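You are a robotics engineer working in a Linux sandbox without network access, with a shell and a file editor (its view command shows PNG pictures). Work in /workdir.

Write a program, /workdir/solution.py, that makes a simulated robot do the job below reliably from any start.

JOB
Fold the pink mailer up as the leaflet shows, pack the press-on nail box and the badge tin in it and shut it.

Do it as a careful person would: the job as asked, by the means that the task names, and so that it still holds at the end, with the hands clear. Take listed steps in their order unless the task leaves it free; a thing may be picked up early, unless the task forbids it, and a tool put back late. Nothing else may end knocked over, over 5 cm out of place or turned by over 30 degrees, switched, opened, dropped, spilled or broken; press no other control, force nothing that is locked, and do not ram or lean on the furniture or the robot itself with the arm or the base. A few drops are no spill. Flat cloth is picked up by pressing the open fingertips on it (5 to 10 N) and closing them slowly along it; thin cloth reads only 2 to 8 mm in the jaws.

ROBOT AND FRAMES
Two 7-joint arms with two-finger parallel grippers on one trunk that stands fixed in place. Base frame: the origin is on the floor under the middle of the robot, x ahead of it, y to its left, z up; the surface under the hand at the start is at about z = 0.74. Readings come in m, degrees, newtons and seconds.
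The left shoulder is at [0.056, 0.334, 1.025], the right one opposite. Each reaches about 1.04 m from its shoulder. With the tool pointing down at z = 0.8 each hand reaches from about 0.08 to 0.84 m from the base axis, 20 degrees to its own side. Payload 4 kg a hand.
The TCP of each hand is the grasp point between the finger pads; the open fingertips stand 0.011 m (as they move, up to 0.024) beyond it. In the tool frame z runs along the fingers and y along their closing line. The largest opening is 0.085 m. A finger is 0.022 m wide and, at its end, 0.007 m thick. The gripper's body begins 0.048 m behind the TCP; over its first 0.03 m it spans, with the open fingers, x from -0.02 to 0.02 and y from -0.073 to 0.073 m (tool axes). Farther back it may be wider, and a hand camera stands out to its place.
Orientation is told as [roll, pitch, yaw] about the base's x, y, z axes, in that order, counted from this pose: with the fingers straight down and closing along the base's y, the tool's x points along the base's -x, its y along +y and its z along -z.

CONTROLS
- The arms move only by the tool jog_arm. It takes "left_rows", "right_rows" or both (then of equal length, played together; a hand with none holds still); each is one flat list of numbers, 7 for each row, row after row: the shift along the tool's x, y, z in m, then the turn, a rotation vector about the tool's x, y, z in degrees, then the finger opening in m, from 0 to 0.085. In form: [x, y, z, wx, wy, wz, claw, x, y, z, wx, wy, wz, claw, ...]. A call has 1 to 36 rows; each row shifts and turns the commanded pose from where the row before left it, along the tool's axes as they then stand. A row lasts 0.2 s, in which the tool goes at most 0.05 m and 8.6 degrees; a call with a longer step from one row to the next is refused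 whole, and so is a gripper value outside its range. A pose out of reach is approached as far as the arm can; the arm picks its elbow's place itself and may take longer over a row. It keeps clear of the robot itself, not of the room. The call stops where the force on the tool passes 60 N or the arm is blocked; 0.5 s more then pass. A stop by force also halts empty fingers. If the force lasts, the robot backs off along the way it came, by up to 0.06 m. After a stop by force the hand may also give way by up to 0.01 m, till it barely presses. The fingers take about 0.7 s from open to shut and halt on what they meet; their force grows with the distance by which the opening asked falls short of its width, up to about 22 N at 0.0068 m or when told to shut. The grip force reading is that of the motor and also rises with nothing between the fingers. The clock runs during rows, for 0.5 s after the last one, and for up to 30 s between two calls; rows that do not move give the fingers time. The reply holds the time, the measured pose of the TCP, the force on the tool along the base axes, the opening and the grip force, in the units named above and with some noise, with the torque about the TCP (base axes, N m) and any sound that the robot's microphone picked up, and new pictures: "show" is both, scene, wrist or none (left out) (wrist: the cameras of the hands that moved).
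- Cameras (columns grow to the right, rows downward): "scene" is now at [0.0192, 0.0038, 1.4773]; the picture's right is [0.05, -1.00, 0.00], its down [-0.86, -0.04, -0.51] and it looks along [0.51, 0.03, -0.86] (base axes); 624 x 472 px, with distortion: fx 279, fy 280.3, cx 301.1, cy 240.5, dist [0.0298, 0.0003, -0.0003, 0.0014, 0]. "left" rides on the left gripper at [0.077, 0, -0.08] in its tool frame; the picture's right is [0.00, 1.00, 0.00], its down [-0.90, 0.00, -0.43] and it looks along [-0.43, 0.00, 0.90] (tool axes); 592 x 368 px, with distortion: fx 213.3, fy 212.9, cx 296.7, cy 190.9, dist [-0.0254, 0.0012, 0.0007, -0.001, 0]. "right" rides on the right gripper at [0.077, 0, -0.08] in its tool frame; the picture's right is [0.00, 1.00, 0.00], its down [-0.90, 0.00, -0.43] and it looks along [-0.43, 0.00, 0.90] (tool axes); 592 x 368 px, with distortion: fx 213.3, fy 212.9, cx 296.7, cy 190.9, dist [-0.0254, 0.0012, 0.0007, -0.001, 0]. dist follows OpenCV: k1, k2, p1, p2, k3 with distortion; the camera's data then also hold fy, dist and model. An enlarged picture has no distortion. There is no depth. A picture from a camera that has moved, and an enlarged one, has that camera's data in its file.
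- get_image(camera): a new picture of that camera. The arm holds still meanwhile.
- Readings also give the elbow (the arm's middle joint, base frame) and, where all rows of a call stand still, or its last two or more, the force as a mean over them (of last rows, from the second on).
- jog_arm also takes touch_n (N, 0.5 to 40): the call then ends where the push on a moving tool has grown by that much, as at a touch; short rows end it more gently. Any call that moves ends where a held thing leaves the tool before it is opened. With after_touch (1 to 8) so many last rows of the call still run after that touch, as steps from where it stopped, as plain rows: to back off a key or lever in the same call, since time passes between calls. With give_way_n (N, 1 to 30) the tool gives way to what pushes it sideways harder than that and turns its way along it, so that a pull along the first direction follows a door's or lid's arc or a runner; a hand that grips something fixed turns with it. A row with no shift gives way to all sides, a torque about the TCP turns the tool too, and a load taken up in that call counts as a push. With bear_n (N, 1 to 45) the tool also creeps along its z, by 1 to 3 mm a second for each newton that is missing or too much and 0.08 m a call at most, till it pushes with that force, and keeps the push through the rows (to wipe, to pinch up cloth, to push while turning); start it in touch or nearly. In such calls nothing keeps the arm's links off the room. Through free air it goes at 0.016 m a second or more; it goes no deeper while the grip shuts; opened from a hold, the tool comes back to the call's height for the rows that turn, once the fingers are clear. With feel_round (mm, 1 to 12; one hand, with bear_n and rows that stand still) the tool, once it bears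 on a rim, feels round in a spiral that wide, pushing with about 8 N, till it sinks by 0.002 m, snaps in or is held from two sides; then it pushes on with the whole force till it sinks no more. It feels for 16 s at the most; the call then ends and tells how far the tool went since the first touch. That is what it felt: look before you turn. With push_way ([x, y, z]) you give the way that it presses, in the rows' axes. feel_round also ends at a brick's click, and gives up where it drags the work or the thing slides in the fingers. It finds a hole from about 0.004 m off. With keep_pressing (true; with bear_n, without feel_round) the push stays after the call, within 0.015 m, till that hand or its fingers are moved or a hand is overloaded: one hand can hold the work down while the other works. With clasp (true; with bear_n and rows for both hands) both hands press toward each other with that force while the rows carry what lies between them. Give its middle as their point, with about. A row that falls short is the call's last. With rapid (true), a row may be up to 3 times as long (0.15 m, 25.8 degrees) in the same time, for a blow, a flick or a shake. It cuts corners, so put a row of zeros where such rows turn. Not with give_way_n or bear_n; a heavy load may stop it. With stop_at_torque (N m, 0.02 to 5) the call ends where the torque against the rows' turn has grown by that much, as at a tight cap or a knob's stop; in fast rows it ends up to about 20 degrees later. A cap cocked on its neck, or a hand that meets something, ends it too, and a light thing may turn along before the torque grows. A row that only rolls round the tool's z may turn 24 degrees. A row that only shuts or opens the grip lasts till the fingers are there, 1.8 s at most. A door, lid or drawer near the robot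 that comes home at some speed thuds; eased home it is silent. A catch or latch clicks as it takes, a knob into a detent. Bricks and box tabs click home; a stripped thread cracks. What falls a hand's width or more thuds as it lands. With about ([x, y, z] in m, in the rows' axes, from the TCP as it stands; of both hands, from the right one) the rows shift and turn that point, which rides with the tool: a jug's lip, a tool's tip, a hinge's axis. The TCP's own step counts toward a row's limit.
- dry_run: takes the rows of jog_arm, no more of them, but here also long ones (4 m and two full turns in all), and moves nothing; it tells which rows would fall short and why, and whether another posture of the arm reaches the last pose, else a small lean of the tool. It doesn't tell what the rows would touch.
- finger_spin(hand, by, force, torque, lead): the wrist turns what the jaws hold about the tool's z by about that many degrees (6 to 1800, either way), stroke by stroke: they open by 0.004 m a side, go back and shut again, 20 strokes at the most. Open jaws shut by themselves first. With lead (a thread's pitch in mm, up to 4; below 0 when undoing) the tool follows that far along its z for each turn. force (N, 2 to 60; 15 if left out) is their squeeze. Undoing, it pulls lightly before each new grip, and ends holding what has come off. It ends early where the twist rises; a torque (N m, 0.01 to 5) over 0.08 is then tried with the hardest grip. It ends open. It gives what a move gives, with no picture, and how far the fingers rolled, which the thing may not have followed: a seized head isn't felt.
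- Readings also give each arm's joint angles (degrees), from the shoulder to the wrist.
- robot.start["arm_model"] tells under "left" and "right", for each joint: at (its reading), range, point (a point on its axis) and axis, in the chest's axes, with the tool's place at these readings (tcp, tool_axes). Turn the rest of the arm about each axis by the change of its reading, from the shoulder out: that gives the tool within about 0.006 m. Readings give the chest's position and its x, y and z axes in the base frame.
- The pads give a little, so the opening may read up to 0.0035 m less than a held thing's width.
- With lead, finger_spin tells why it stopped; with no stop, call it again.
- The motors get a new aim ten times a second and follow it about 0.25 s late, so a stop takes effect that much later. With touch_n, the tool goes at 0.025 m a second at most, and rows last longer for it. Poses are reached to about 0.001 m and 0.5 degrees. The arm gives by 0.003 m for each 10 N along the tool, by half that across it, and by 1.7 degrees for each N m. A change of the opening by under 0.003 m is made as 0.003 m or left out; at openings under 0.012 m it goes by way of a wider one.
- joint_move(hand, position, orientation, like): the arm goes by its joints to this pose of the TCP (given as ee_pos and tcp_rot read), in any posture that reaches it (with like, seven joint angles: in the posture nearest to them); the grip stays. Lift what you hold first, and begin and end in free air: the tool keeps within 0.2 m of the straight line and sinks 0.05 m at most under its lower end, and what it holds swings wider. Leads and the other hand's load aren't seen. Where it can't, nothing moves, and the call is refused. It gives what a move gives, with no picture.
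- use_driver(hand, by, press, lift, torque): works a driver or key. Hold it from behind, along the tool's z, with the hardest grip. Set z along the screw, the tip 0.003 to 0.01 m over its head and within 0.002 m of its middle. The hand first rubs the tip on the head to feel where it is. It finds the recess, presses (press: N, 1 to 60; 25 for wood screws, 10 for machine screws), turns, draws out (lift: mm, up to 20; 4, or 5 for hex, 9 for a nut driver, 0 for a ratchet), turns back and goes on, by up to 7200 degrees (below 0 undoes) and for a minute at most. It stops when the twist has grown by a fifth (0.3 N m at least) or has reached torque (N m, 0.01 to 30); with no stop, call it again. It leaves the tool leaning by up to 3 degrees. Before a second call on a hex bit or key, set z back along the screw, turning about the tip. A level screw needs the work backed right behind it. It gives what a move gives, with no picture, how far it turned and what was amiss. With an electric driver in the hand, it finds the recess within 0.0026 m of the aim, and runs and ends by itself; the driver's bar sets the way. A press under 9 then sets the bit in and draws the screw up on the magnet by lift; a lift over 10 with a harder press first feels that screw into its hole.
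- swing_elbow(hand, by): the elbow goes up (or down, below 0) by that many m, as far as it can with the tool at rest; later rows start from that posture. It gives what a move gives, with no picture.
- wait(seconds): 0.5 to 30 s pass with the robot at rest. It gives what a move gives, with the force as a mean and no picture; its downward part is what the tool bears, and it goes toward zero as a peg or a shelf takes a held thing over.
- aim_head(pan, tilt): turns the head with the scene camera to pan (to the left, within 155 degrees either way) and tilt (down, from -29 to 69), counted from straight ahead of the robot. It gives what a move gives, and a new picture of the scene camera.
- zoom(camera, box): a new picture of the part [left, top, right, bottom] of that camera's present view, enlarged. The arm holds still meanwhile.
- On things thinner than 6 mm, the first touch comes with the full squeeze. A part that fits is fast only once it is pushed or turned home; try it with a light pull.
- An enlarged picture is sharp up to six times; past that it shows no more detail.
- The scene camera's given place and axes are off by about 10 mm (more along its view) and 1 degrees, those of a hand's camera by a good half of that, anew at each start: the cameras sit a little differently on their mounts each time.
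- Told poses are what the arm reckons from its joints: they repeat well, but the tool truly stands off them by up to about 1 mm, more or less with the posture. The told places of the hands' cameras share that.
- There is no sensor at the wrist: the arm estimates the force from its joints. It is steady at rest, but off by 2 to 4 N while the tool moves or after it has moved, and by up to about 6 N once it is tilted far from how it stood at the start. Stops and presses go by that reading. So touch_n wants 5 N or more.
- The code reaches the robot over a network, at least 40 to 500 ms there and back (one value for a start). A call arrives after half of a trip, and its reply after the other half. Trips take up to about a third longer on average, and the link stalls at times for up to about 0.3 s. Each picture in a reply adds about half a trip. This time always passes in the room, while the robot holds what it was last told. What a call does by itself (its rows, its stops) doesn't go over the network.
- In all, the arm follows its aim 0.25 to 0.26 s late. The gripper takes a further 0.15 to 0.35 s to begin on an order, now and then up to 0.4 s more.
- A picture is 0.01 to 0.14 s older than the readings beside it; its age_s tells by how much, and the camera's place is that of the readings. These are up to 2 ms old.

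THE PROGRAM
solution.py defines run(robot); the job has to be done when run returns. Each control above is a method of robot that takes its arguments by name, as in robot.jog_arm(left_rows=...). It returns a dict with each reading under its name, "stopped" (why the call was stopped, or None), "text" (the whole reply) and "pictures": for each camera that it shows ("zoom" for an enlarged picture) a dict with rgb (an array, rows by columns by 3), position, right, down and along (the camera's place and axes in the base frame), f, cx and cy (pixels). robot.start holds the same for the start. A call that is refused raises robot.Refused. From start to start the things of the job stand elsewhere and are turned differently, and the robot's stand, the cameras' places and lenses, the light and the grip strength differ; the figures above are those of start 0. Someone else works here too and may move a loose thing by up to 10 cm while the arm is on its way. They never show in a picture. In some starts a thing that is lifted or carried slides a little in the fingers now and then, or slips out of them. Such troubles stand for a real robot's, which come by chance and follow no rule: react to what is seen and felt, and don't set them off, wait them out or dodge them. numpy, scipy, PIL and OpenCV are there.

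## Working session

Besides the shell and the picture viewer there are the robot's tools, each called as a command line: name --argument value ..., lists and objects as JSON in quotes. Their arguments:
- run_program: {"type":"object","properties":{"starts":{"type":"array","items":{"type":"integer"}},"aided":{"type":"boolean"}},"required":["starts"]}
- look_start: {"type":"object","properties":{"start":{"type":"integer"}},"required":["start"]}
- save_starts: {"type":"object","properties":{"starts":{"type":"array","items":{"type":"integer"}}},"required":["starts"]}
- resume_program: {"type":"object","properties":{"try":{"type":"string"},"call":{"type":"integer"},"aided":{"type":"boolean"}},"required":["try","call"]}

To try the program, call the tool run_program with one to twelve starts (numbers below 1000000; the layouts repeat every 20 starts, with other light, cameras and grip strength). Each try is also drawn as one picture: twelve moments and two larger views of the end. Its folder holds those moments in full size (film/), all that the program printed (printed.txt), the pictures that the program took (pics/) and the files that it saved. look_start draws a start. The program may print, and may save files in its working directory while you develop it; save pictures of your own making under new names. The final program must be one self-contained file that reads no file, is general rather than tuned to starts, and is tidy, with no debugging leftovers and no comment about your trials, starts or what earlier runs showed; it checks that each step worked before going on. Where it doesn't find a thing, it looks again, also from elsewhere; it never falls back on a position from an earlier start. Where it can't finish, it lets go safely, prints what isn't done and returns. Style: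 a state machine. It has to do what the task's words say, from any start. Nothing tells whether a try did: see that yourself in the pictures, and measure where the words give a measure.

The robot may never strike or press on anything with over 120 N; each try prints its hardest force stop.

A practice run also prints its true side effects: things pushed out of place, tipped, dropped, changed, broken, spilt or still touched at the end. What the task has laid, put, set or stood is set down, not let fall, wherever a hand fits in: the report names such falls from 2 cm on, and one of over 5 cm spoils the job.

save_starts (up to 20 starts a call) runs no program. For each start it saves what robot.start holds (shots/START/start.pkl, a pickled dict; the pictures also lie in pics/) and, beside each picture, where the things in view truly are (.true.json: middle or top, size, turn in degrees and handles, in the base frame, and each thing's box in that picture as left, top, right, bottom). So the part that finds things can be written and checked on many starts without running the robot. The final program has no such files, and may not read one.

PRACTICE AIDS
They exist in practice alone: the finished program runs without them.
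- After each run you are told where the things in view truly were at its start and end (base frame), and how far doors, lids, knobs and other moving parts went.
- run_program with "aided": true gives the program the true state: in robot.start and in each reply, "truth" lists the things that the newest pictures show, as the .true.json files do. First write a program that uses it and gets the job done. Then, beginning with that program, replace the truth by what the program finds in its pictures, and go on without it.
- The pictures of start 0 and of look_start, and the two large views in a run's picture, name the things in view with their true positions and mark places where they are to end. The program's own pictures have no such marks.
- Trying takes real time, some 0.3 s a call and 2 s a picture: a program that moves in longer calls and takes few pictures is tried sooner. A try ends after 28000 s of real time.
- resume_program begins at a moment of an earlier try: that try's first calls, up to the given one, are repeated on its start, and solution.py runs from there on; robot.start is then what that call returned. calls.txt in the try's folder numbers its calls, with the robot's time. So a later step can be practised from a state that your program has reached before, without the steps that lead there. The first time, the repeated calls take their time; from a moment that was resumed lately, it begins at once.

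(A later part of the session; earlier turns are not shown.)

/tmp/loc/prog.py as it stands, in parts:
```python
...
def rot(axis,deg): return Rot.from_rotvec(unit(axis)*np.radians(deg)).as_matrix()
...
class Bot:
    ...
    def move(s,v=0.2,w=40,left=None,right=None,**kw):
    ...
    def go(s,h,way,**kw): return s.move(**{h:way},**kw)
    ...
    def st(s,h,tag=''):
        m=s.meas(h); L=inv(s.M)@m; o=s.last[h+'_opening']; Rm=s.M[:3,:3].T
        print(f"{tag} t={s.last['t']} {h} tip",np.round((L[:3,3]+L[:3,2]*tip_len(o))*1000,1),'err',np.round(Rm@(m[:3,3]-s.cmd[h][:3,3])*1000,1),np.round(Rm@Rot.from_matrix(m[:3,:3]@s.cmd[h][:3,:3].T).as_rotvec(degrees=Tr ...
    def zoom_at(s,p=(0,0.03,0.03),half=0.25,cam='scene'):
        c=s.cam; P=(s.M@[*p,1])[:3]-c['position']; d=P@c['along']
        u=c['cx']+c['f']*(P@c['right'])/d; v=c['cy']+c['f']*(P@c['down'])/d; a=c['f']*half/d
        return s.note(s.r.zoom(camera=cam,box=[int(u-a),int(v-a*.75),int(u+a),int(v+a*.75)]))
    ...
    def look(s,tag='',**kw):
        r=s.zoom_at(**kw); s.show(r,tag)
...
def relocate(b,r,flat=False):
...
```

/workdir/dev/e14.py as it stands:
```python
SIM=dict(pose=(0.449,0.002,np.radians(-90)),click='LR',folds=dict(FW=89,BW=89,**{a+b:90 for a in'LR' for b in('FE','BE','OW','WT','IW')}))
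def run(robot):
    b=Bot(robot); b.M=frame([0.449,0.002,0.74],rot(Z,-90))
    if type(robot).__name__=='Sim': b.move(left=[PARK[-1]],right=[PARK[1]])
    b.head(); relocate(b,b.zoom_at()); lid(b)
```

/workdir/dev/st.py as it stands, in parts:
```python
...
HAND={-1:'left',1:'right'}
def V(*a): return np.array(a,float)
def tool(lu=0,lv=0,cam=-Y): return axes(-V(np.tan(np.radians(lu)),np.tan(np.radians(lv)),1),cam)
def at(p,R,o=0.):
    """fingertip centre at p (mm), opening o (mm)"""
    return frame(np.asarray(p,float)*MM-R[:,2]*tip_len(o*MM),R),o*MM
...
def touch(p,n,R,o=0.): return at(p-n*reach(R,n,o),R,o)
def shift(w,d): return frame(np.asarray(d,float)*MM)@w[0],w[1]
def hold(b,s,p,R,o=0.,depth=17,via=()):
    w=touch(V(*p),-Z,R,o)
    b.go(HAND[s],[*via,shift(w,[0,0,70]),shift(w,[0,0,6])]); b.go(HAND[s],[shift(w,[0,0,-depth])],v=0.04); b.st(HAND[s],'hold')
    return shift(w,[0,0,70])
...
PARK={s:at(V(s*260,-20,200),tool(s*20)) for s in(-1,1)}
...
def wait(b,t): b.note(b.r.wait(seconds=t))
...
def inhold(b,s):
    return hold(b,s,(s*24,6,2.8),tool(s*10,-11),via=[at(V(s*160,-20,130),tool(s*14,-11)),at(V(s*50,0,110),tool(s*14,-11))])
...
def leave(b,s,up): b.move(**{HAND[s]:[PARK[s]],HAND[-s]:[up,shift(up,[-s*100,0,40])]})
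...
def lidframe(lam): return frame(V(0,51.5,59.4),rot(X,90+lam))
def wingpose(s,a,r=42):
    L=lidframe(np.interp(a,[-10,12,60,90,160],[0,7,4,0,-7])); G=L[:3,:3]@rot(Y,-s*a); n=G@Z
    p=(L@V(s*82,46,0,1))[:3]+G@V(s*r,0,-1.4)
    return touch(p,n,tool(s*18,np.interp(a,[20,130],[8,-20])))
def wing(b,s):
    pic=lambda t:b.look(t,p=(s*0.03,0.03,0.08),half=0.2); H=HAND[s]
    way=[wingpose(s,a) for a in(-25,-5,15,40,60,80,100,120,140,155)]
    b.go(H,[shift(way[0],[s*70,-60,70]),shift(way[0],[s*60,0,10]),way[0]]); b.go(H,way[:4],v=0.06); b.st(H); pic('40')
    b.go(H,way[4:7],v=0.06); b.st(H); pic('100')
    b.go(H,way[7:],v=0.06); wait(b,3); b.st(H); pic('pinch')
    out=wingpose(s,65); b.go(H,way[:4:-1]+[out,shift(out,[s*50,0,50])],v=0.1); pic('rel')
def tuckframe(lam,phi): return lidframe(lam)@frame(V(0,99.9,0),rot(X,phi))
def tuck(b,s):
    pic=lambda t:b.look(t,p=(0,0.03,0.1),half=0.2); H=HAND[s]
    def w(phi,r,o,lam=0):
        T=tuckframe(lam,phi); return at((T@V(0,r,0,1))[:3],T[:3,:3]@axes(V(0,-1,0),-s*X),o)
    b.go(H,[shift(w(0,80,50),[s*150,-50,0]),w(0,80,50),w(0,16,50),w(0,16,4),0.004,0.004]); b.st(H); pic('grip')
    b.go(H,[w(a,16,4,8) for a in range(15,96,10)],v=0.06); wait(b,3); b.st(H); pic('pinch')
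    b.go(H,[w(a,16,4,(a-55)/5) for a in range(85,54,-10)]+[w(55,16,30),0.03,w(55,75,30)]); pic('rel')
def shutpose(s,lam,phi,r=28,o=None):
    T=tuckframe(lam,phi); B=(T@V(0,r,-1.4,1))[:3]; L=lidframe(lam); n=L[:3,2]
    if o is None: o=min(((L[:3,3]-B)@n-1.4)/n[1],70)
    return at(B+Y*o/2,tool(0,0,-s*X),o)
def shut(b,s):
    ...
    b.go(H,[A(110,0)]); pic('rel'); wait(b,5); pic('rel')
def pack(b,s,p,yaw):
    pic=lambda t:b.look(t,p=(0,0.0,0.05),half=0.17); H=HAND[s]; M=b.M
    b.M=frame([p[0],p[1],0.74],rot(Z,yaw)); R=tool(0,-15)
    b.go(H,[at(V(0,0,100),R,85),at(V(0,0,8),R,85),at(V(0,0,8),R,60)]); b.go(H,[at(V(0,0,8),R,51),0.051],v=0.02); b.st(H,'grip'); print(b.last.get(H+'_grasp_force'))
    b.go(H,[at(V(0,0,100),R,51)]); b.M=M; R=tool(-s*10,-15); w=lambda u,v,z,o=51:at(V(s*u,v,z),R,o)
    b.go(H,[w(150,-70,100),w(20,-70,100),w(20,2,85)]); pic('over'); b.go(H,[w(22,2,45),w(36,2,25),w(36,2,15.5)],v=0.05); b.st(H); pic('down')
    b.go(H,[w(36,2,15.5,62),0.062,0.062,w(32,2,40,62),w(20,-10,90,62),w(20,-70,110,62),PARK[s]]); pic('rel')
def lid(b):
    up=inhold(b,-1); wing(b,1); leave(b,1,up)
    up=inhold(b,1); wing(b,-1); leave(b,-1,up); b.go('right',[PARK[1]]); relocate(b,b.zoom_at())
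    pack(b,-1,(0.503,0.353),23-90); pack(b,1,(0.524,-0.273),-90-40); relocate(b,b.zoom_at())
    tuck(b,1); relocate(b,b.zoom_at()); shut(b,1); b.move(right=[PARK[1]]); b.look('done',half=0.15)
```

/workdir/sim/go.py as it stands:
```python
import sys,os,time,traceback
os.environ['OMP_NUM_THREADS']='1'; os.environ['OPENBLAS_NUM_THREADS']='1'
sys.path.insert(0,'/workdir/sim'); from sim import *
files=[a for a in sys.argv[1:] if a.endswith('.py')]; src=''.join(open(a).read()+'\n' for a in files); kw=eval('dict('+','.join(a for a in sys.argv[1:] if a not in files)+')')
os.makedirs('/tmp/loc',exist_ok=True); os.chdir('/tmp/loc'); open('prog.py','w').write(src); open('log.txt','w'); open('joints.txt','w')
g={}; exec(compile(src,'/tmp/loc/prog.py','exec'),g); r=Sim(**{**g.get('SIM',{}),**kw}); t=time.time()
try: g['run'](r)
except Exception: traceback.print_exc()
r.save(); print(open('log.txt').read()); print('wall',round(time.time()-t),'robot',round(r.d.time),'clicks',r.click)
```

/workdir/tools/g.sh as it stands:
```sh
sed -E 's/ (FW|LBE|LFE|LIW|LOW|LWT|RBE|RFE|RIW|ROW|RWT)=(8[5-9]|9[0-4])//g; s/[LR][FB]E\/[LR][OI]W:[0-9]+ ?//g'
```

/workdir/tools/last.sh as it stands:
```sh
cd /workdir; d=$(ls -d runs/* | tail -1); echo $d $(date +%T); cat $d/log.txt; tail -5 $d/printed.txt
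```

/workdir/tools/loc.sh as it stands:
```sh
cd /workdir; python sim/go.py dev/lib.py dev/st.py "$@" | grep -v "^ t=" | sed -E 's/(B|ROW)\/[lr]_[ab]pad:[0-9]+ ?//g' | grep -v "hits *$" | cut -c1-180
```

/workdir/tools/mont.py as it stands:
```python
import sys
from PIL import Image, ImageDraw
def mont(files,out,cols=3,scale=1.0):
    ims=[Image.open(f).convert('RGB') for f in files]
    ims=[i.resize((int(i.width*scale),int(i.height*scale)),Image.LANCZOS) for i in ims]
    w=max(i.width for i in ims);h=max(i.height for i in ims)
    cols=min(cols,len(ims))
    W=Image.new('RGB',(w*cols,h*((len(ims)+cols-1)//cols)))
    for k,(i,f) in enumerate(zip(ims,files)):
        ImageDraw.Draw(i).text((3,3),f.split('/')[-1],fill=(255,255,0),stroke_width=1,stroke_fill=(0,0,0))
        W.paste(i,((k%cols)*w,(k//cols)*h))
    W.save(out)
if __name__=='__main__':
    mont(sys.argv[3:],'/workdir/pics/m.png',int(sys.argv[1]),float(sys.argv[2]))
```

```bash
cd /workdir; python - <<'E'
s=open('dev/st.py').read()
s=s.replace("way=[wingpose(s,a) for a in(-25,-5,15,40,60,80,100,120,140,155)]","way=[wingpose(s,a) for a in(-25,-5,15,40,60,80,100,120,140,155,170)]")
s=s.replace("b.go(H,way[7:],v=0.06); wait(b,3)","b.go(H,way[7:],v=0.06); wait(b,5)")
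s=s.replace('''    up=inhold(b,-1); wing(b,1); leave(b,1,up)
    up=inhold(b,1); wing(b,-1); leave(b,-1,up); b.go('right',[PARK[1]]); relocate(b,b.zoom_at())
''','''    for s in(-1,1):
        R=tool(s*10,-14); via=[at(V(s*160,-60,130),R),at(V(s*30,-50,100),R)]
        up=hold(b,s,(s*24,-5,2.8),R,via=via); wing(b,-s); b.move(**{HAND[-s]:[PARK[-s]],HAND[s]:[up,*via[::-1],PARK[s]]})
    relocate(b,b.zoom_at())
''')
open('dev/st.py','w').write(s)
E
sh tools/loc.sh dev/e14.py | sh tools/g.sh | grep -v None
```

```text
mailer at [  0.449   0.002 -90.   ] 5
hold t=5.5 left tip [-24.1  -5.    5.9] err [-0.   0.1 16.3] [-0.3  0.1 -0. ] F [-0.1  0.3 35.9] o 0.0002
LOOK 40 9.5 BW=91 L=10 RLW=30 |0 -0 1 y-90.0 t0
     hits RLW/r_apad:4 BW/LWT:1 BW/RWT:1
LOOK 100 11.2 BW=90 L=6 RLW=105 |-0 -0 1 y-90.0 t0
     hits BW/LWT:1 BW/RWT:1 RLW/r_apad:3 RLW/r_aback:5
LOOK pinch 18.3 BW=87 L=-5 RLW=164 |-0 -0 1 y-90.0 t0
     hits RLW/r_aback:4 RLW/r_apad:3
LOOK rel 21.0 BW=89 RLW=98 |-0 -0 1 y-90.0 t0
     hits RLW/r_apad:2 RLW/r_aback:2
hold t=28.1 right tip [24.1 -5.   5.9] err [ 0.   0.1 16.3] [-0.3 -0.1  0. ] F [ 0.5  0.3 35.9] o 0.0002
LOOK 40 32.1 BW=91 L=10 LLW=30 RLW=95 |-0 -0 1 y-90.0 t0
     hits LLW/l_bpad:4 BW/LWT:1 BW/RWT:1 RLW/r_body:1
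LOOK 100 33.8 BW=90 L=6 LLW=105 RLW=95 |-0 -0 1 y-90.0 t0
     hits BW/LWT:1 BW/RWT:1 LLW/l_bpad:3 LLW/l_bback:5
LOOK pinch 40.9 BW=87 L=-5 LLW=164 RLW=95 |-0 -0 1 y-90.0 t0
     hits LLW/l_bback:4 LLW/l_bpad:3
LOOK rel 43.6 BW=89 LLW=98 RLW=95 |-0 -0 1 y-90.0 t0
     hits LLW/l_bpad:2 LLW/l_bback:1
mailer at [  0.449    0.002  -90.0003] 5
grip t=49.9 left tip [-0.  -0.2  8.6] err [-0.   0.  -0.1] [-0.  0. -0.] F [-0.  -0.  -0.3] o 0.0548
LOOK over 53.9 BW=89 LLW=98 RLW=95 |0 -0 1 y-90.0 t0
     hits l_apad/nail:5 l_bpad/nail:5
LOOK down 56.2 BW=89 LLW=98 RLW=95 |0 -0 1 y-90.0 t0
     hits l_apad/nail:4 l_bpad/nail:5
LOOK rel 59.7 BW=89 LLW=98 RLW=95 |-0 -0 1 y-90.0 t0
     hits l_apad/nail:3 l_bpad/nail:3 B/nail:1
grip t=63.3 right tip [ 0.  -0.1  8.4] err [ 0.  -0.  -0.1] [-0. -0. -0.] F [-0.  -0.  -0.3] o 0.0539
LOOK over 67.3 BW=89 LLW=98 RLW=95 |-0 -0 1 y-90.0 t0
     hits table/tin:2 r_apad/tin:5 r_bpad/tin:5
LOOK down 69.6 BW=89 LLW=98 RLW=95 |0 -0 1 y-90.0 t0
     hits r_apad/tin:4 r_bpad/tin:4 B/tin:2
LOOK rel 73.1 BW=89 LLW=98 RLW=95 |0 -0 1 y-90.0 t0
     hits B/nail:0 r_apad/tin:1 r_bpad/tin:1
mailer at [  0.449    0.002  -90.0002] 5
LOOK grip 77.8 BW=89 LLW=98 RLW=95 |-0 -0 1 y-90.0 t0
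     hits TF/r_apad:3 TF/r_bpad:3
LOOK pinch 85.1 BW=90 L=9 LLW=98 RLW=95 TF=91 |0 2 1 y-90.0 t0
     hits TF/r_apad:6 TF/r_bpad:3
LOOK rel 88.0 BW=89 LLW=98 RLW=95 TF=51 |0 2 1 y-90.0 t0
     hits TF/r_apad:4 TF/r_bpad:3
mailer at [  0.4513   0.002  -89.9854] 5
LOOK 25 92.4 BW=90 L=25 LLW=98 RLW=95 TF=91 |0 -0 1 y-90.0 t0
     hits TF/r_bpad:4 L/r_apad:4
LOOK 55 94.1 BW=90 L=63 LLW=98 RLW=95 TF=65 |-0 18 1 y-90.0 t0
     hits B/nail:0 B/tin:1 TF/r_bpad:4 L/r_apad:4
LOOK 68 95.6 BW=90 L=74 LLW=98 RLW=95 TF=53 |-0 20 1 y-90.0 t0
     hits B/nail:0 B/tin:1 TF/r_bpad:2 L/r_apad:2
LOOK 85 96.9 BW=90 L=84 LLW=98 RLW=95 TF=52 |-0 20 1 y-90.0 t0
     hits L/r_apad:2 BW/LWT:0 BW/RWT:0
LOOK home 101.4 BW=91 L=88 LLW=98 RLW=95 TF=30 |-0 19 1 y-90.0 t0
     hits B/tin:0 L/r_apad:8 BW/LWT:1 BW/RWT:1 TF/r_bpad:3 L/r_bpad:5 FW/TF:8
LOOK rel 102.3 BW=90 L=60 LLW=98 RLW=95 TF=41 |-0 16 16 y-90.0 t17
     hits FW/TF:6 L/r_apad:5 L/r_bpad:1 TF/r_bpad:1
LOOK rel 107.3 BW=90 L=60 LLW=98 RLW=95 TF=41 |-0 16 16 y-90.0 t17
LOOK done 110.2 BW=89 L=50 LLW=98 RLW=95 TF=45 |1 19 1 y-89.6 t0
     hits B/tin:0 TF/r_apad:2

wall 9 robot 110 clicks {'L', 'R'}
```

```bash
cd /workdir; python - <<'E'
s=open('dev/st.py').read()
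s=s.replace("    tuck(b,1); relocate(b,b.zoom_at()); shut(b,1); b.move(right=[PARK[1]]); b.look('done',half=0.15)",
"""    close(b)
def close(b):
    w=touch(V(-30,53.4,25),-Y,tool(-55,25)); via=[shift(w,[-140,-20,80]),shift(w,[-100,25,40]),shift(w,[0,20,0])]
    b.go('left',via); b.go('left',[w],v=0.04)
    tuck(b,1); shut(b,1); b.move(right=[PARK[1]],left=via[::-1]+[PARK[-1]]); b.look('done',half=0.15)""")
open('dev/st.py','w').write(s)
E
sh tools/loc.sh dev/e14.py | sh tools/g.sh | grep -v None | tail -22
```

```text
LOOK pinch 88.7 BW=90 L=9 LLW=98 RLW=95 TF=92 |0 1 1 y-90.0 t0
     hits TF/r_apad:6 TF/r_bpad:3 BW/l_bpad:1
LOOK rel 91.6 BW=89 L=2 LLW=98 RLW=95 TF=51 |0 0 1 y-89.9 t0
     hits BW/l_bpad:1 TF/r_apad:4 TF/r_bpad:2
LOOK 25 96.0 BW=90 L=26 LLW=98 RLW=95 TF=91 |0 0 1 y-89.9 t0
     hits BW/l_bpad:0 TF/r_bpad:4 L/r_apad:5
LOOK 55 97.7 BW=89 L=56 LLW=98 RLW=95 TF=99 |0 2 1 y-89.7 t0
     hits TF/r_bpad:8 BW/l_bpad:3 L/r_apad:4
LOOK 68 99.2 BW=89 L=62 LLW=98 RLW=95 TF=96 |0 2 1 y-89.6 t0
     hits BW/l_bpad:4 TF/r_bpad:10 L/r_apad:5 FW/TF:4
LOOK 85 100.5 BW=89 L=80 LLW=98 RLW=95 TF=65 |0 2 2 y-89.6 t0
     hits FW/TF:6 BW/l_bpad:5 L/r_apad:9 TF/r_bpad:11 BW/l_apad:2
LOOK home 105.0 BW=91 L=87 LLW=98 RLW=95 TF=41 |1 3 1 y-87.9 t0
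     hits BW/l_bpad:13 L/r_apad:9 TF/r_bpad:19 FW/TF:7 BW/l_apad:1 L/r_bpad:10 BW/LWT:0 BW/RWT:0
LOOK rel 105.9 BW=90 L=59 LLW=98 RLW=95 TF=43 |1 0 16 y-87.9 t17
     hits FW/TF:6 FW/LWT:0 FW/RWT:0 BW/LWT:1 BW/RWT:1 BW/l_apad:1 BW/l_bpad:1 L/r_bpad:7
LOOK rel 110.9 BW=90 L=59 LLW=98 RLW=95 TF=43 |1 0 16 y-87.9 t17
     hits L/r_bpad:1
LOOK done 113.8 BW=89 L=50 LLW=98 RLW=95 TF=45 |3 3 1 y-87.3 t0
     hits L/r_bpad:2 TF/r_apad:2

wall 9 robot 114 clicks {'R', 'L'}
```

```bash
cd /workdir/sim; python sim.py -11:-2 3 90,0,0.17; grep "^ t=" /tmp/loc/log.txt | tail -6
```

```text
 t=88.7 right tip [  0.   21.7 155.2] err [ 0.  -0.3  0.6] [-0.2  0.  -0. ] F [-0.1 -0.5  0.4] o 0.0032
 t=96.0 right tip [  0.    0.3 138.6] err [ 0.  -1.3  3.6] [-0.2 -0.   0. ] F [ 0.1 -2.8  7.9] o 0.0316
 t=97.7 right tip [  0.3 -16.   93.1] err [ 0.3 -2.6  3.5] [ 0.  -0.   0.1] F [ 0.6 -5.7  7.6] o 0.0485
 t=99.2 right tip [  0.2 -12.8  79.5] err [ 0.2 -2.2  6.4] [-0.4  0.1  0.1] F [ 0.5 -4.8 14. ] o 0.0658
 t=100.5 right tip [  0.2 -17.8  67.4] err [ 0.2 -3.   3.5] [ 0.3 -0.   0.1] F [ 0.4 -6.7  7.7] o 0.0695
 t=105.0 right tip [  0.1 -30.6  62.6] err [ 0.1 -1.4  8.6] [-0.3 -0.  -0. ] F [ 0.2 -3.2 18.9] o 0.0002
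```

View /workdir/pics/m.png

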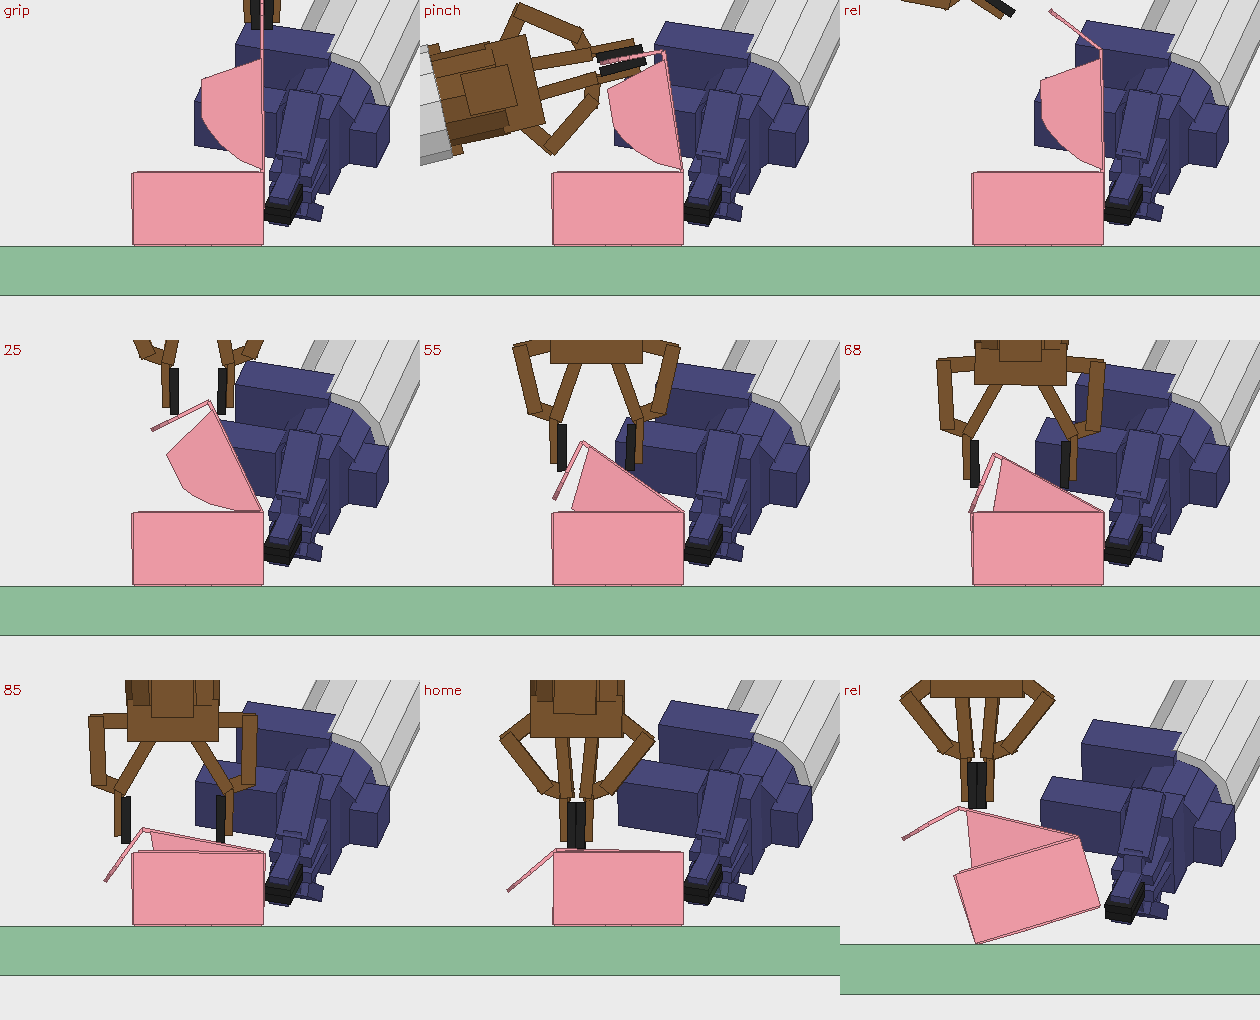

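```bash
cd /workdir; python - <<'E'
s=open('dev/st.py').read()
i=s.index('def shutpose'); j=s.index('def pack')
s=s[:i]+'''def shutpose(s,lam,phi,r=36,o=None,lean=0):
    T=tuckframe(lam,phi); B=(T@V(0,r,-1.4,1))[:3]; L=lidframe(lam); n=L[:3,2]; e=rot(X,lean)@Y
    if o is None: o=min(((L[:3,3]-B)@n-1.4)/(n@e),70)
    return at(B+e*o/2,tool(0,-lean,-s*X),o)
def shut(b,s):
    pic=lambda t:b.look(t,p=(0,0.0,0.07),half=0.17); H=HAND[s]; w=lambda *q,**k:shutpose(s,*q,**k)
    b.go(H,[shift(w(0,55,o=50),[0,0,40]),shift(w(0,55,o=50),[0,3,6])])
    b.go(H,[w(10,70,o=50),w(18,88,o=46),w(25,105)],v=0.05); b.st(H); pic('25')
    b.go(H,[w(33,120,lean=5),w(42,126,lean=12),w(52,126,lean=20)],v=0.05); b.st(H); pic('55')
    b.go(H,[w(62,126,34,lean=27),w(70,122,30,lean=27)],v=0.03); b.st(H); pic('68')
    def A(lam,o): R=tool(0,-np.interp(lam,[70,85],[27,0]),-s*X); return at((lidframe(lam)@V(0,68,-1.4,1))[:3]-R[:,1]*np.sign(R[1,1])*o/2,R,o)
    b.go(H,[A(74,45),A(80,45),A(85,45),A(88,20)],v=0.03); b.st(H); pic('85')
    b.go(H,[shift(A(90,20),[0,0,-7])],v=0.02); wait(b,2); b.st(H); pic('home')
    b.go(H,[shift(A(90,20),[0,0,60])],v=0.05); pic('rel'); wait(b,5); pic('rel')
'''+s[j:]
open('dev/st.py','w').write(s)
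E
sh tools/loc.sh dev/e14.py | sh tools/g.sh | grep -v None | tail -18
```

```text
LOOK 25 96.0 BW=90 L=25 LLW=98 RLW=95 TF=98 |0 0 1 y-89.9 t0
     hits BW/l_bpad:0 TF/r_bpad:5 L/r_apad:5
LOOK 55 97.7 BW=89 L=55 LLW=98 RLW=95 TF=115 |0 0 3 y-89.9 t2
     hits L/r_apad:6 TF/r_bpad:3 BW/l_bpad:3
LOOK 68 99.2 BW=89 L=73 LLW=98 RLW=95 TF=107 |0 1 4 y-89.9 t2
     hits BW/l_bpad:4 L/r_apad:6 TF/r_bpad:3
LOOK 85 101.5 BW=88 L=91 LLW=98 RLW=95 TF=88 |0 -1 5 y-89.9 t5
     hits B/nail:0 B/tin:0 BW/l_bpad:4 TF/r_bpad:21 L/r_apad:11 FW/TF:2 BW/l_apad:1 FW/r_bpad:0
LOOK home 104.6 BW=89 L=94 LLW=98 RLW=95 TF=85 |0 2 1 y-89.4 t0
     hits FW/TF:1 FW/r_bpad:1 BW/l_bpad:15 L/r_apad:13 TF/r_bpad:18 L/r_bpad:7 B/TF:2
LOOK rel 106.5 BW=89 L=93 LLW=98 RLW=95 TF=86 |0 1 1 y-89.0 t0
     hits B/TF:2 FW/TF:1 BW/l_bpad:4 L/r_apad:3
LOOK rel 111.5 BW=89 L=93 LLW=98 RLW=95 TF=86 |0 1 1 y-89.0 t0
     hits FW/TF:1 BW/l_bpad:0
LOOK done 114.4 BW=89 L=93 LLW=98 RLW=95 TF=86 |0 1 1 y-89.0 t0
     hits FW/TF:1

wall 10 robot 114 clicks {'R', 'L'}
```

```bash
cd /workdir; sed -i 's/np.interp(lam,\[70,85\],\[27,0\])/np.interp(lam,[70,85],[27,-8])/; s/\[A(74,45),A(80,45),A(85,45),A(88,20)\]/[A(72,58),A(80,55),A(85,55),A(88,55)]/; s/A(90,20)/A(90,55)/g' dev/st.py; sh tools/loc.sh dev/e14.py | sh tools/g.sh | grep -v None | tail -12; cat dev/lib.py dev/st.py dev/e14.py > solution.py
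```

```text
LOOK 85 101.5 BW=91 L=86 LLW=98 RLW=95 TF=93 |0 -1 1 y-89.6 t0
     hits B/nail:1 B/tin:1 BW/l_bpad:4 TF/r_bpad:6 BW/l_apad:0 FW/TF:3 L/r_apad:4
LOOK home 104.6 BW=91 L=92 LLW=98 RLW=95 TF=87 |0 -1 1 y-89.6 t0
     hits FW/TF:2 L/r_apad:5 B/TF:1
LOOK rel 106.5 BW=90 L=92 LLW=98 RLW=95 TF=87 |0 -1 1 y-89.6 t0
     hits B/TF:1 FW/TF:2 L/r_apad:4
LOOK rel 111.5 BW=90 L=92 LLW=98 RLW=95 TF=87 |0 -1 1 y-89.6 t0
     hits FW/TF:1
LOOK done 114.4 BW=90 L=92 LLW=98 RLW=95 TF=87 |0 -1 1 y-89.6 t0
     hits FW/TF:1

wall 9 robot 114 clicks {'L', 'R'}
```

resume_program --try "026_start8" --call 162 --aided true

```text
start 8: the program ran to its end; ended at 522 s after 75 calls; force stops 0; side effects: none; picture: runs/028_start8/film.png
truly, at the start (base frame, m): pink mailer middle [0.43, 0.044, 0.741], turned -79.0 degrees; press-on nail box middle [0.503, 0.353, 0.749], turned 23.0 degrees; pink mailer inside top [0.434, 0.045, 0.743], turned -79.0 degrees; badge tin middle [0.524, -0.273, 0.749], turned -112.0 degrees; pink mailer left back ear middle [0.488, 0.169, 0.741], turned to 0.0 degrees (shut 90.0, open 0.0); pink mailer left inner wall middle [0.396, 0.227, 0.741], turned to -0.0 degrees (shut 90.0, open 0.0); pink mailer left wall top middle [0.402, 0.196, 0.741], turned to -0.0 degrees (shut 90.0, open 0.0); pink mailer left lid wing middle [0.569, 0.175, 0.741], turned to 0.0 degrees (shut 90.0, open 0.0); pink mailer left outer wall middle [0.408, 0.164, 0.741], turned to -0.0 degrees (shut 90.0, open 0.0); pink mailer back wall middle [0.51, 0.059, 0.741], turned to -0.0 degrees (shut 90.0, open 0.0); pink mailer left front ear middle [0.332, 0.14, 0.741], turned to -0.0 degrees (shut 90.0, open 0.0); pink mailer right inner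 wall middle [0.465, -0.139, 0.741], turned to -0.0 degrees (shut 90.0, open 0.0); pink mailer right wall top middle [0.459, -0.108, 0.741], turned to -0.0 degrees (shut 90.0, open 0.0); pink mailer lid middle [0.587, 0.073, 0.741], turned to -0.0 degrees (shut 90.0, open 0.0); pink mailer right outer wall middle [0.453, -0.077, 0.741], turned to -0.0 degrees (shut 90.0, open 0.0); pink mailer right front ear middle [0.373, -0.081, 0.741], turned to -0.0 degrees (shut 90.0, open 0.0)
truly, at the end (base frame, m): pink mailer middle [0.441, 0.001, 0.741], turned -89.0 degrees; press-on nail box middle [0.44, 0.039, 0.752], turned 1.0 degrees; pink mailer inside top [0.445, 0.002, 0.743], turned -89.0 degrees; pink mailer left wall top middle [0.439, 0.092, 0.799], turned to 94.2 degrees (shut 90.0, open 0.0); pink mailer right wall top middle [0.443, -0.089, 0.799], turned to 94.0 degrees (shut 90.0, open 0.0); pink mailer left outer wall middle [0.439, 0.095, 0.771], turned to 89.5 degrees (shut 90.0, open 0.0); pink mailer right outer wall middle [0.443, -0.092, 0.771], turned to 89.5 degrees (shut 90.0, open 0.0); pink mailer right front ear middle [0.413, -0.089, 0.769], turned to 89.4 degrees (shut 90.0, open 0.0); pink mailer left front ear middle [0.409, 0.091, 0.769], turned to 89.4 degrees (shut 90.0, open 0.0); pink mailer left inner wall middle [0.439, 0.088, 0.771], turned to 85.1 degrees (shut 90.0, open 0.0); pink mailer right inner wall middle [0.443, -0.085, 0.771], turned to 85.2 degrees (shut 90.0, open 0.0); pink mailer left back ear middle [0.467, 0.092, 0.769], turned to 89.5 degrees (shut 90.0, open 0.0); pink mailer left lid wing middle [0.44, 0.079, 0.777], turned to 101.7 degrees (shut 90.0, open 0.0); pink mailer right lid wing middle [0.444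, -0.077, 0.776], turned to 100.1 degrees (shut 90.0, open 0.0); pink mailer right back ear middle [0.471, -0.088, 0.769], turned to 89.5 degrees (shut 90.0, open 0.0); pink mailer lid middle [0.441, 0.001, 0.797], turned to 91.5 degrees (shut 90.0, open 0.0)
truly, parts that move: pink mailer left back ear turns from 90 (shut) to 0 (open) degrees: 0 at the start, -21.5 to 155.4 on the way, 89.5 at the end; pink mailer left inner wall turns from 90 (shut) to 0 (open) degrees: -0 at the start, -0 to 108.4 on the way, 85.1 at the end; pink mailer left wall top turns from 90 (shut) to 0 (open) degrees: -0 at the start, -0 to 98.2 on the way, 94.2 at the end; pink mailer left lid wing turns from 90 (shut) to 0 (open) degrees: 0 at the start, -1.1 to 172 on the way, 101.7 at the end; pink mailer left outer wall turns from 90 (shut) to 0 (open) degrees: -0 at the start, -0 to 90.4 on the way, 89.5 at the end; pink mailer back wall turns from 90 (shut) to 0 (open) degrees: -0 at the start, -0 to 145.7 on the way, 91.2 at the end; pink mailer left front ear turns from 90 (shut) to 0 (open) degrees: -0 at the start, -31.7 to 154.5 on the way, 89.4 at the end; pink mailer right inner wall turns from 90 (shut) to 0 (open) degrees: -0 at the start, -0 to 108.8 on the way, 85.2 at the end
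```

```bash
. /workdir/tools/last.sh | sh /workdir/tools/g.sh | cut -c1-200
```

```text
runs/028_start8 02:47:59
mailer at [  0.4487   0.0017 -89.6927] 3
hold t=367.3 left tip [-24.2  -3.8   4.5] err [-0.4  1.1 14.8] [ 0.3 -0.5  0. ] F [-8.9 -5.4 34. ] o 0.0
 t=372.8 right tip [124.7  30.7 104.8] err [ 1.6 -0.2  1.1] [ 0.  -0.   0.1] F [ 0.1  3.1 -0.9] o 0.0
LOOK 40 372.8 BW=91 L=8 RLW=32 |-0 0 1 y-90.0 t0
 t=375.4 right tip [ 85.6   7.4 106.7] err [ 1.9 -1.9  0.6] [-0.1 -0.3  0.2] F [ 2.4  1.1 -0.2] o 0.0
LOOK 100 375.4 BW=91 L=3 RLW=101 |1 0 1 y-90.0 t0
 t=384.3 right tip [ 44.   37.  108.3] err [ 1.2 -1.3  0.9] [ 0.2 -0.2  0.3] F [ 2.2 -1.8  1.1] o 0.0
LOOK pinch 384.3 BW=89 L=-3 RLW=170 |1 0 1 y-90.0 t0
LOOK rel 388.7 BW=89 RLW=100 |1 0 1 y-90.0 t0
hold t=397.8 right tip [24.7 -5.6  4.7] err [ 0.9 -0.9 15. ] [0.5 0.5 0.1] F [ 6.3 -5.8 34.1] o 0.0
 t=402.5 left tip [-124.    31.9  103.8] err [-1.   0.9  0.1] [0.1 0.1 0. ] F [-1.6  1.3  2.5] o 0.0
LOOK 40 402.5 BW=91 L=8 LLW=31 RLW=100 |-0 -1 1 y-90.0 t0
 t=405.1 left tip [-84.5   9.  105.9] err [-0.7 -0.4 -0.2] [0.1 0.3 0.1] F [-3.7  0.8  1.3] o 0.0
LOOK 100 405.1 BW=91 LLW=105 RLW=100 |-0 -1 1 y-90.0 t0
 t=414.0 left tip [-43.5  38.3 107.1] err [-0.7  0.1 -0.2] [-0.4  0.2  0.2] F [-2.3 -1.9  1.6] o 0.0
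LOOK pinch 414.0 BW=89 L=-3 LLW=172 RLW=100 |-1 -1 1 y-90.0 t0
LOOK rel 418.4 BW=89 LLW=102 RLW=100 |-1 -1 1 y-90.0 t0
mailer at [  0.4473   0.002  -89.692 ] 3
grip t=428.8 left tip [-0.  -0.1  7.1] err [-0.1  0.1 -1.5] [-0.1 -0.2  0.2] F [-1.8 -0.5  1.4] o 0.0544
8.6
LOOK over 433.6 BW=89 LLW=102 RLW=100 |-0 -0 1 y-90.0 t0
 t=436.9 left tip [-35.8   1.4  15.4] err [ 0.1 -0.3 -0.7] [-0.4 -0.   0.3] F [-0.5 -1.9  1.6] o 0.0544
LOOK down 436.9 BW=89 LLW=102 |-0 -0 1 y-90.0 t0
LOOK rel 441.6 LLW=102 RLW=100 |-0 -0 1 y-90.0 t0
grip t=447.6 right tip [0.5 0.3 7.7] err [ 0.5  0.5 -0.7] [-0.1 -0.   0.2] F [ 0.3 -0.1  1.4] o 0.0532
20.3
LOOK over 453.2 BW=89 LLW=102 RLW=100 |-0 -0 1 y-90.0 t0
 t=456.4 right tip [36.  -0.1 16.5] err [ 0.1 -2.   0.6] [-0.  -0.1  0.1] F [-0.3  0.1  3. ] o 0.0532
LOOK down 456.4 BW=89 RLW=100 |-0 -0 1 y-90.0 t0
LOOK rel 461.1 LLW=102 RLW=100 |-0 -0 1 y-90.0 t0
mailer at [  0.4473   0.002  -89.692 ] 3
 t=473.1 right tip [  0.7  49.2 175.6] err [ 0.7 -2.3  0.3] [ 0.  -0.1  0.2] F [1.5 0.2 0. ] o 0.0044
LOOK grip 473.1 BW=90 LLW=102 RLW=100 |-0 -0 1 y-89.0 t0
 t=482.5 right tip [  0.   19.3 155.3] err [ 0.2 -2.7  0.7] [-0.1  0.1  0.4] F [-0.1 -3.2  5.8] o 0.004
LOOK pinch 482.5 BW=91 L=9 LLW=102 RLW=100 TF=90 |0 1 1 y-89.0 t0
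LOOK rel 486.9 BW=91 LLW=102 RLW=100 TF=51 |1 1 1 y-89.0 t0
 t=493.6 right tip [  0.5  -2.3 129.9] err [ 0.5 -3.1  1.9] [-0.3  0.1  0.4] F [ 1.4 -0.9  5.2] o 0.0412
LOOK 25 493.6 BW=91 L=24 LLW=102 RLW=100 TF=97 |1 1 1 y-89.0 t0
 t=496.2 right tip [  0.  -16.8  92.6] err [ 0.2 -4.4  1.3] [0.2 0.2 0.5] F [ 0.1 -1.6  7. ] o 0.0372
LOOK 55 496.2 BW=91 L=52 LLW=102 RLW=100 TF=116 |1 2 1 y-89.0 t0
 t=498.6 right tip [  0.2 -24.6  74.7] err [ 0.2 -4.   2.2] [0.2 0.  0.3] F [ 0.2 -3.3  7.7] o 0.0372
LOOK 68 498.6 BW=91 L=68 LLW=102 RLW=100 TF=111 |1 2 1 y-89.0 t0
 t=501.9 right tip [  0.4 -46.   69.1] err [ 0.4 -2.4  2.1] [ 0.  -0.   0.1] F [ 2.7 -0.6  3.2] o 0.0552
LOOK 85 501.9 BW=91 L=85 LLW=102 RLW=100 TF=95 |1 -6 1 y-89.0 t0
 t=506.8 right tip [  0.5 -45.4  61.6] err [ 0.5 -1.8  3.8] [ 0.3 -0.  -0. ] F [2.1 1.5 7.4] o 0.0556
LOOK home 506.8 BW=91 L=92 LLW=102 RLW=100 TF=88 |1 -6 1 y-89.0 t0
LOOK rel 509.7 BW=91 L=92 LLW=102 RLW=100 TF=88 |1 -6 1 y-89.0 t0
LOOK rel 516.1 BW=91 L=92 LLW=102 RLW=100 TF=88 |1 -6 1 y-89.0 t0
LOOK done 520.7 LLW=102 RLW=100 |1 -6 1 y-89.0 t0
```

```bash
cd /workdir; f=($(ls runs/028_start8/pics/*zoom.png)); n=${#f[@]}; python tools/mont.py 3 0.62 ${f[n-14]} ${f[n-12]} ${f[n-9]} ${f[n-7]} ${f[n-5]} ${f[n-1]}
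```

```text
(no output)
```

View /workdir/pics/m.png

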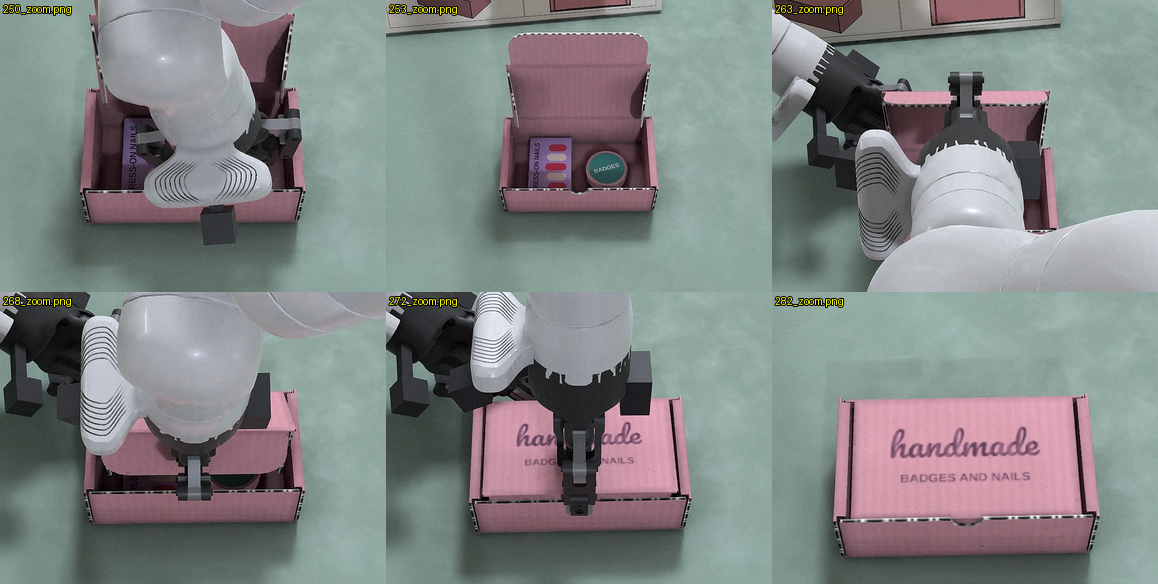

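```bash
cd /workdir; sed -n '/^def run/,$p' runs/015_start8/solution.py | head -20; head -8 runs/015_start8/log.txt | cut -c1-170; head -9 runs/015_start8/calls.txt; grep -l "drag" runs/*/solution.py | head; cat tools/maps.py | head -40
```

```text
def run(robot):
    b=Bot(robot); 
    b.move(left=[(frame([0.4,0.3,0.95],DOWN),0.)],right=[frame([0.45,-0.1,0.9],rot(Z,-90)@DOWN)])
    b.M=true_frame(8)
    R=axes(-Z,Y)
    b.go('right',[tip([0,0.03,0.015],R,0.085)]); b.st('right'); b.go('right',[tip([0,0.03,-0.003],R,0.085)],v=0.04); b.st('right')
    b.M=frame([0.32,-0.012,0.74],rot(Z,-100))
    b.go('right',[tip([0,0.03,-0.003],R,0.085)],v=0.06); b.st('right')
    Rr=rot(X,-33)@R; off=np.array([0.011,0,0])
    b.go('right',[tip([0,0.03,0.04],R,0.085),tip([0.0,0.08,0.06],Rr,0.085,off=off)])
    b.head(); relocate(b,b.zoom_at(),True)
    if b.M[0,3]>0.352: return
    pic=lambda t:b.look(t,p=(0,-0.02,0.02),half=0.17)
    def e(a,r=0.0565,d=0.015,u=-0.03):
        Rl=rot(Y,np.interp(a,[0,40],[0,-25]))@rot(X,np.interp(a,[0,40,70],[30,25,15]))@axes(-Z,-Y)
        if a<70: return tip([u,-0.0515-r*np.cos(np.radians(a)),r*np.sin(np.radians(a))],Rl,off=(-0.011,0,-d))
        return tip(np.array([u,-0.0515,0.0015])+rot(X,-a)@[0,-0.042,-0.0015],Rl,off=(-0.011,0.007*np.sign(-Rl[2,1]),0))
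    b.move(right=[tip([0.0,0.035,0.008],Rr,0.085,off=off)],left=[frame([0,0,0.04])@e(0,0.065)],v=0.15)
    b.move(right=[tip([0.0,0.035,-0.010],Rr,0.085,off=off)],left=[e(0,0.075),e(0,0.06)],v=0.05); b.st('right'); b.st('left')
    a0=0
 t=6.1 right tip [ 0.4 30.1 15.6] err [0.3 0.1 0.5] [-0.2 -0.3 -0. ] F [ 2.  -0.2  0.7] o 0.0852
 t=7.5 right tip [ 0.3 30.3  2.6] err [0.2 0.3 5.4] [ 0.  -0.1  0.2] F [ 3.  -1.6  9.8] o 0.0856
 t=10.7 right tip [-1.8 32.5  2.5] err [-1.7  2.4  5.1] [ 0.4  0.6 -0.3] F [-0.4  2.5  7.7] o 0.086
mailer at [  0.3473   0.0028 -88.172 ] 13
 t=21.6 right tip [-0.1 25.7  8.2] err [-0.  -0.1 12. ] [-0.3 -0.1 -0.2] F [ 6.8 -3.2 22.6] o 0.0856
 t=21.6 left tip [ -29.7 -113.9  -18.1] err [ 0.4 -0.4  0.4] [ 0.   0.3 -0.1] F [-1.6 -0.8  1.6] o 0.0
 t=24.5 left tip [ -26.8 -108.9    0.4] err [-0.6 -1.4 -1. ] [-0.1  0.3 -0. ] F [-0.7 -6.2 -0.5] o 0.0
LOOK 20 24.5 BW=3 FW=11 LOW=1 ROW=1 (array([-1.,  2.,  4.]), -88.0, 3)
1 3.2 s jog_arm
2 6.1 s jog_arm
3 7.5 s jog_arm
4 10.7 s jog_arm
5 13.2 s jog_arm
6 14.6 s aim_head
7 15.1 s zoom
8 19.4 s jog_arm
9 21.6 s jog_arm
runs/024_start8/solution.py
runs/025_start8/solution.py
runs/026_start8/solution.py
runs/027_start10/solution.py
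runs/027_start13/solution.py
runs/027_start15/solution.py
runs/027_start19/solution.py
runs/027_start2/solution.py
runs/027_start28/solution.py
runs/027_start48/solution.py
import pickle,numpy as np,cv2
out=[]
for s in range(20):
    c=pickle.load(open(f'shots/{s}/start.pkl','rb'))['pictures']['scene']
    k=0.003
    ys,xs=np.meshgrid(np.arange(0.6,-0.55,-k),np.arange(0.95,0.1,-k))
    P=(np.stack([xs,ys,0*xs+0.741],-1)-c['position'])@np.column_stack([c['right'],c['down'],c['along']])
    a,b=P[...,0]/P[...,2],P[...,1]/P[...,2]; r=a*a+b*b; d=c['dist']; g=1+d[0]*r+d[1]*r*r
    im=cv2.remap(c['rgb'],(c['cx']+c['f']*a*g).astype('f'),(c['cy']+c['fy']*b*g).astype('f'),cv2.INTER_LINEAR)[...,::-1].copy()
    for x in np.arange(0.2,0.95,0.1):
        for y in np.arange(-0.5,0.6,0.1): cv2.circle(im,(int((0.6-y)/k),int((0.95-x)/k)),1+(abs(y)<.01 and abs(x-.4)<.01)*2,(255,0,0),-1)
    cv2.putText(im,str(s),(5,20),0,0.7,(0,0,255),2); out.append(im)
cv2.imwrite('pics/m.png',np.vstack([np.hstack(out[i:i+5]) for i in range(0,20,5)]))
```

```bash
cd /workdir; python tools/maps.py
```

```text
(no output)
```

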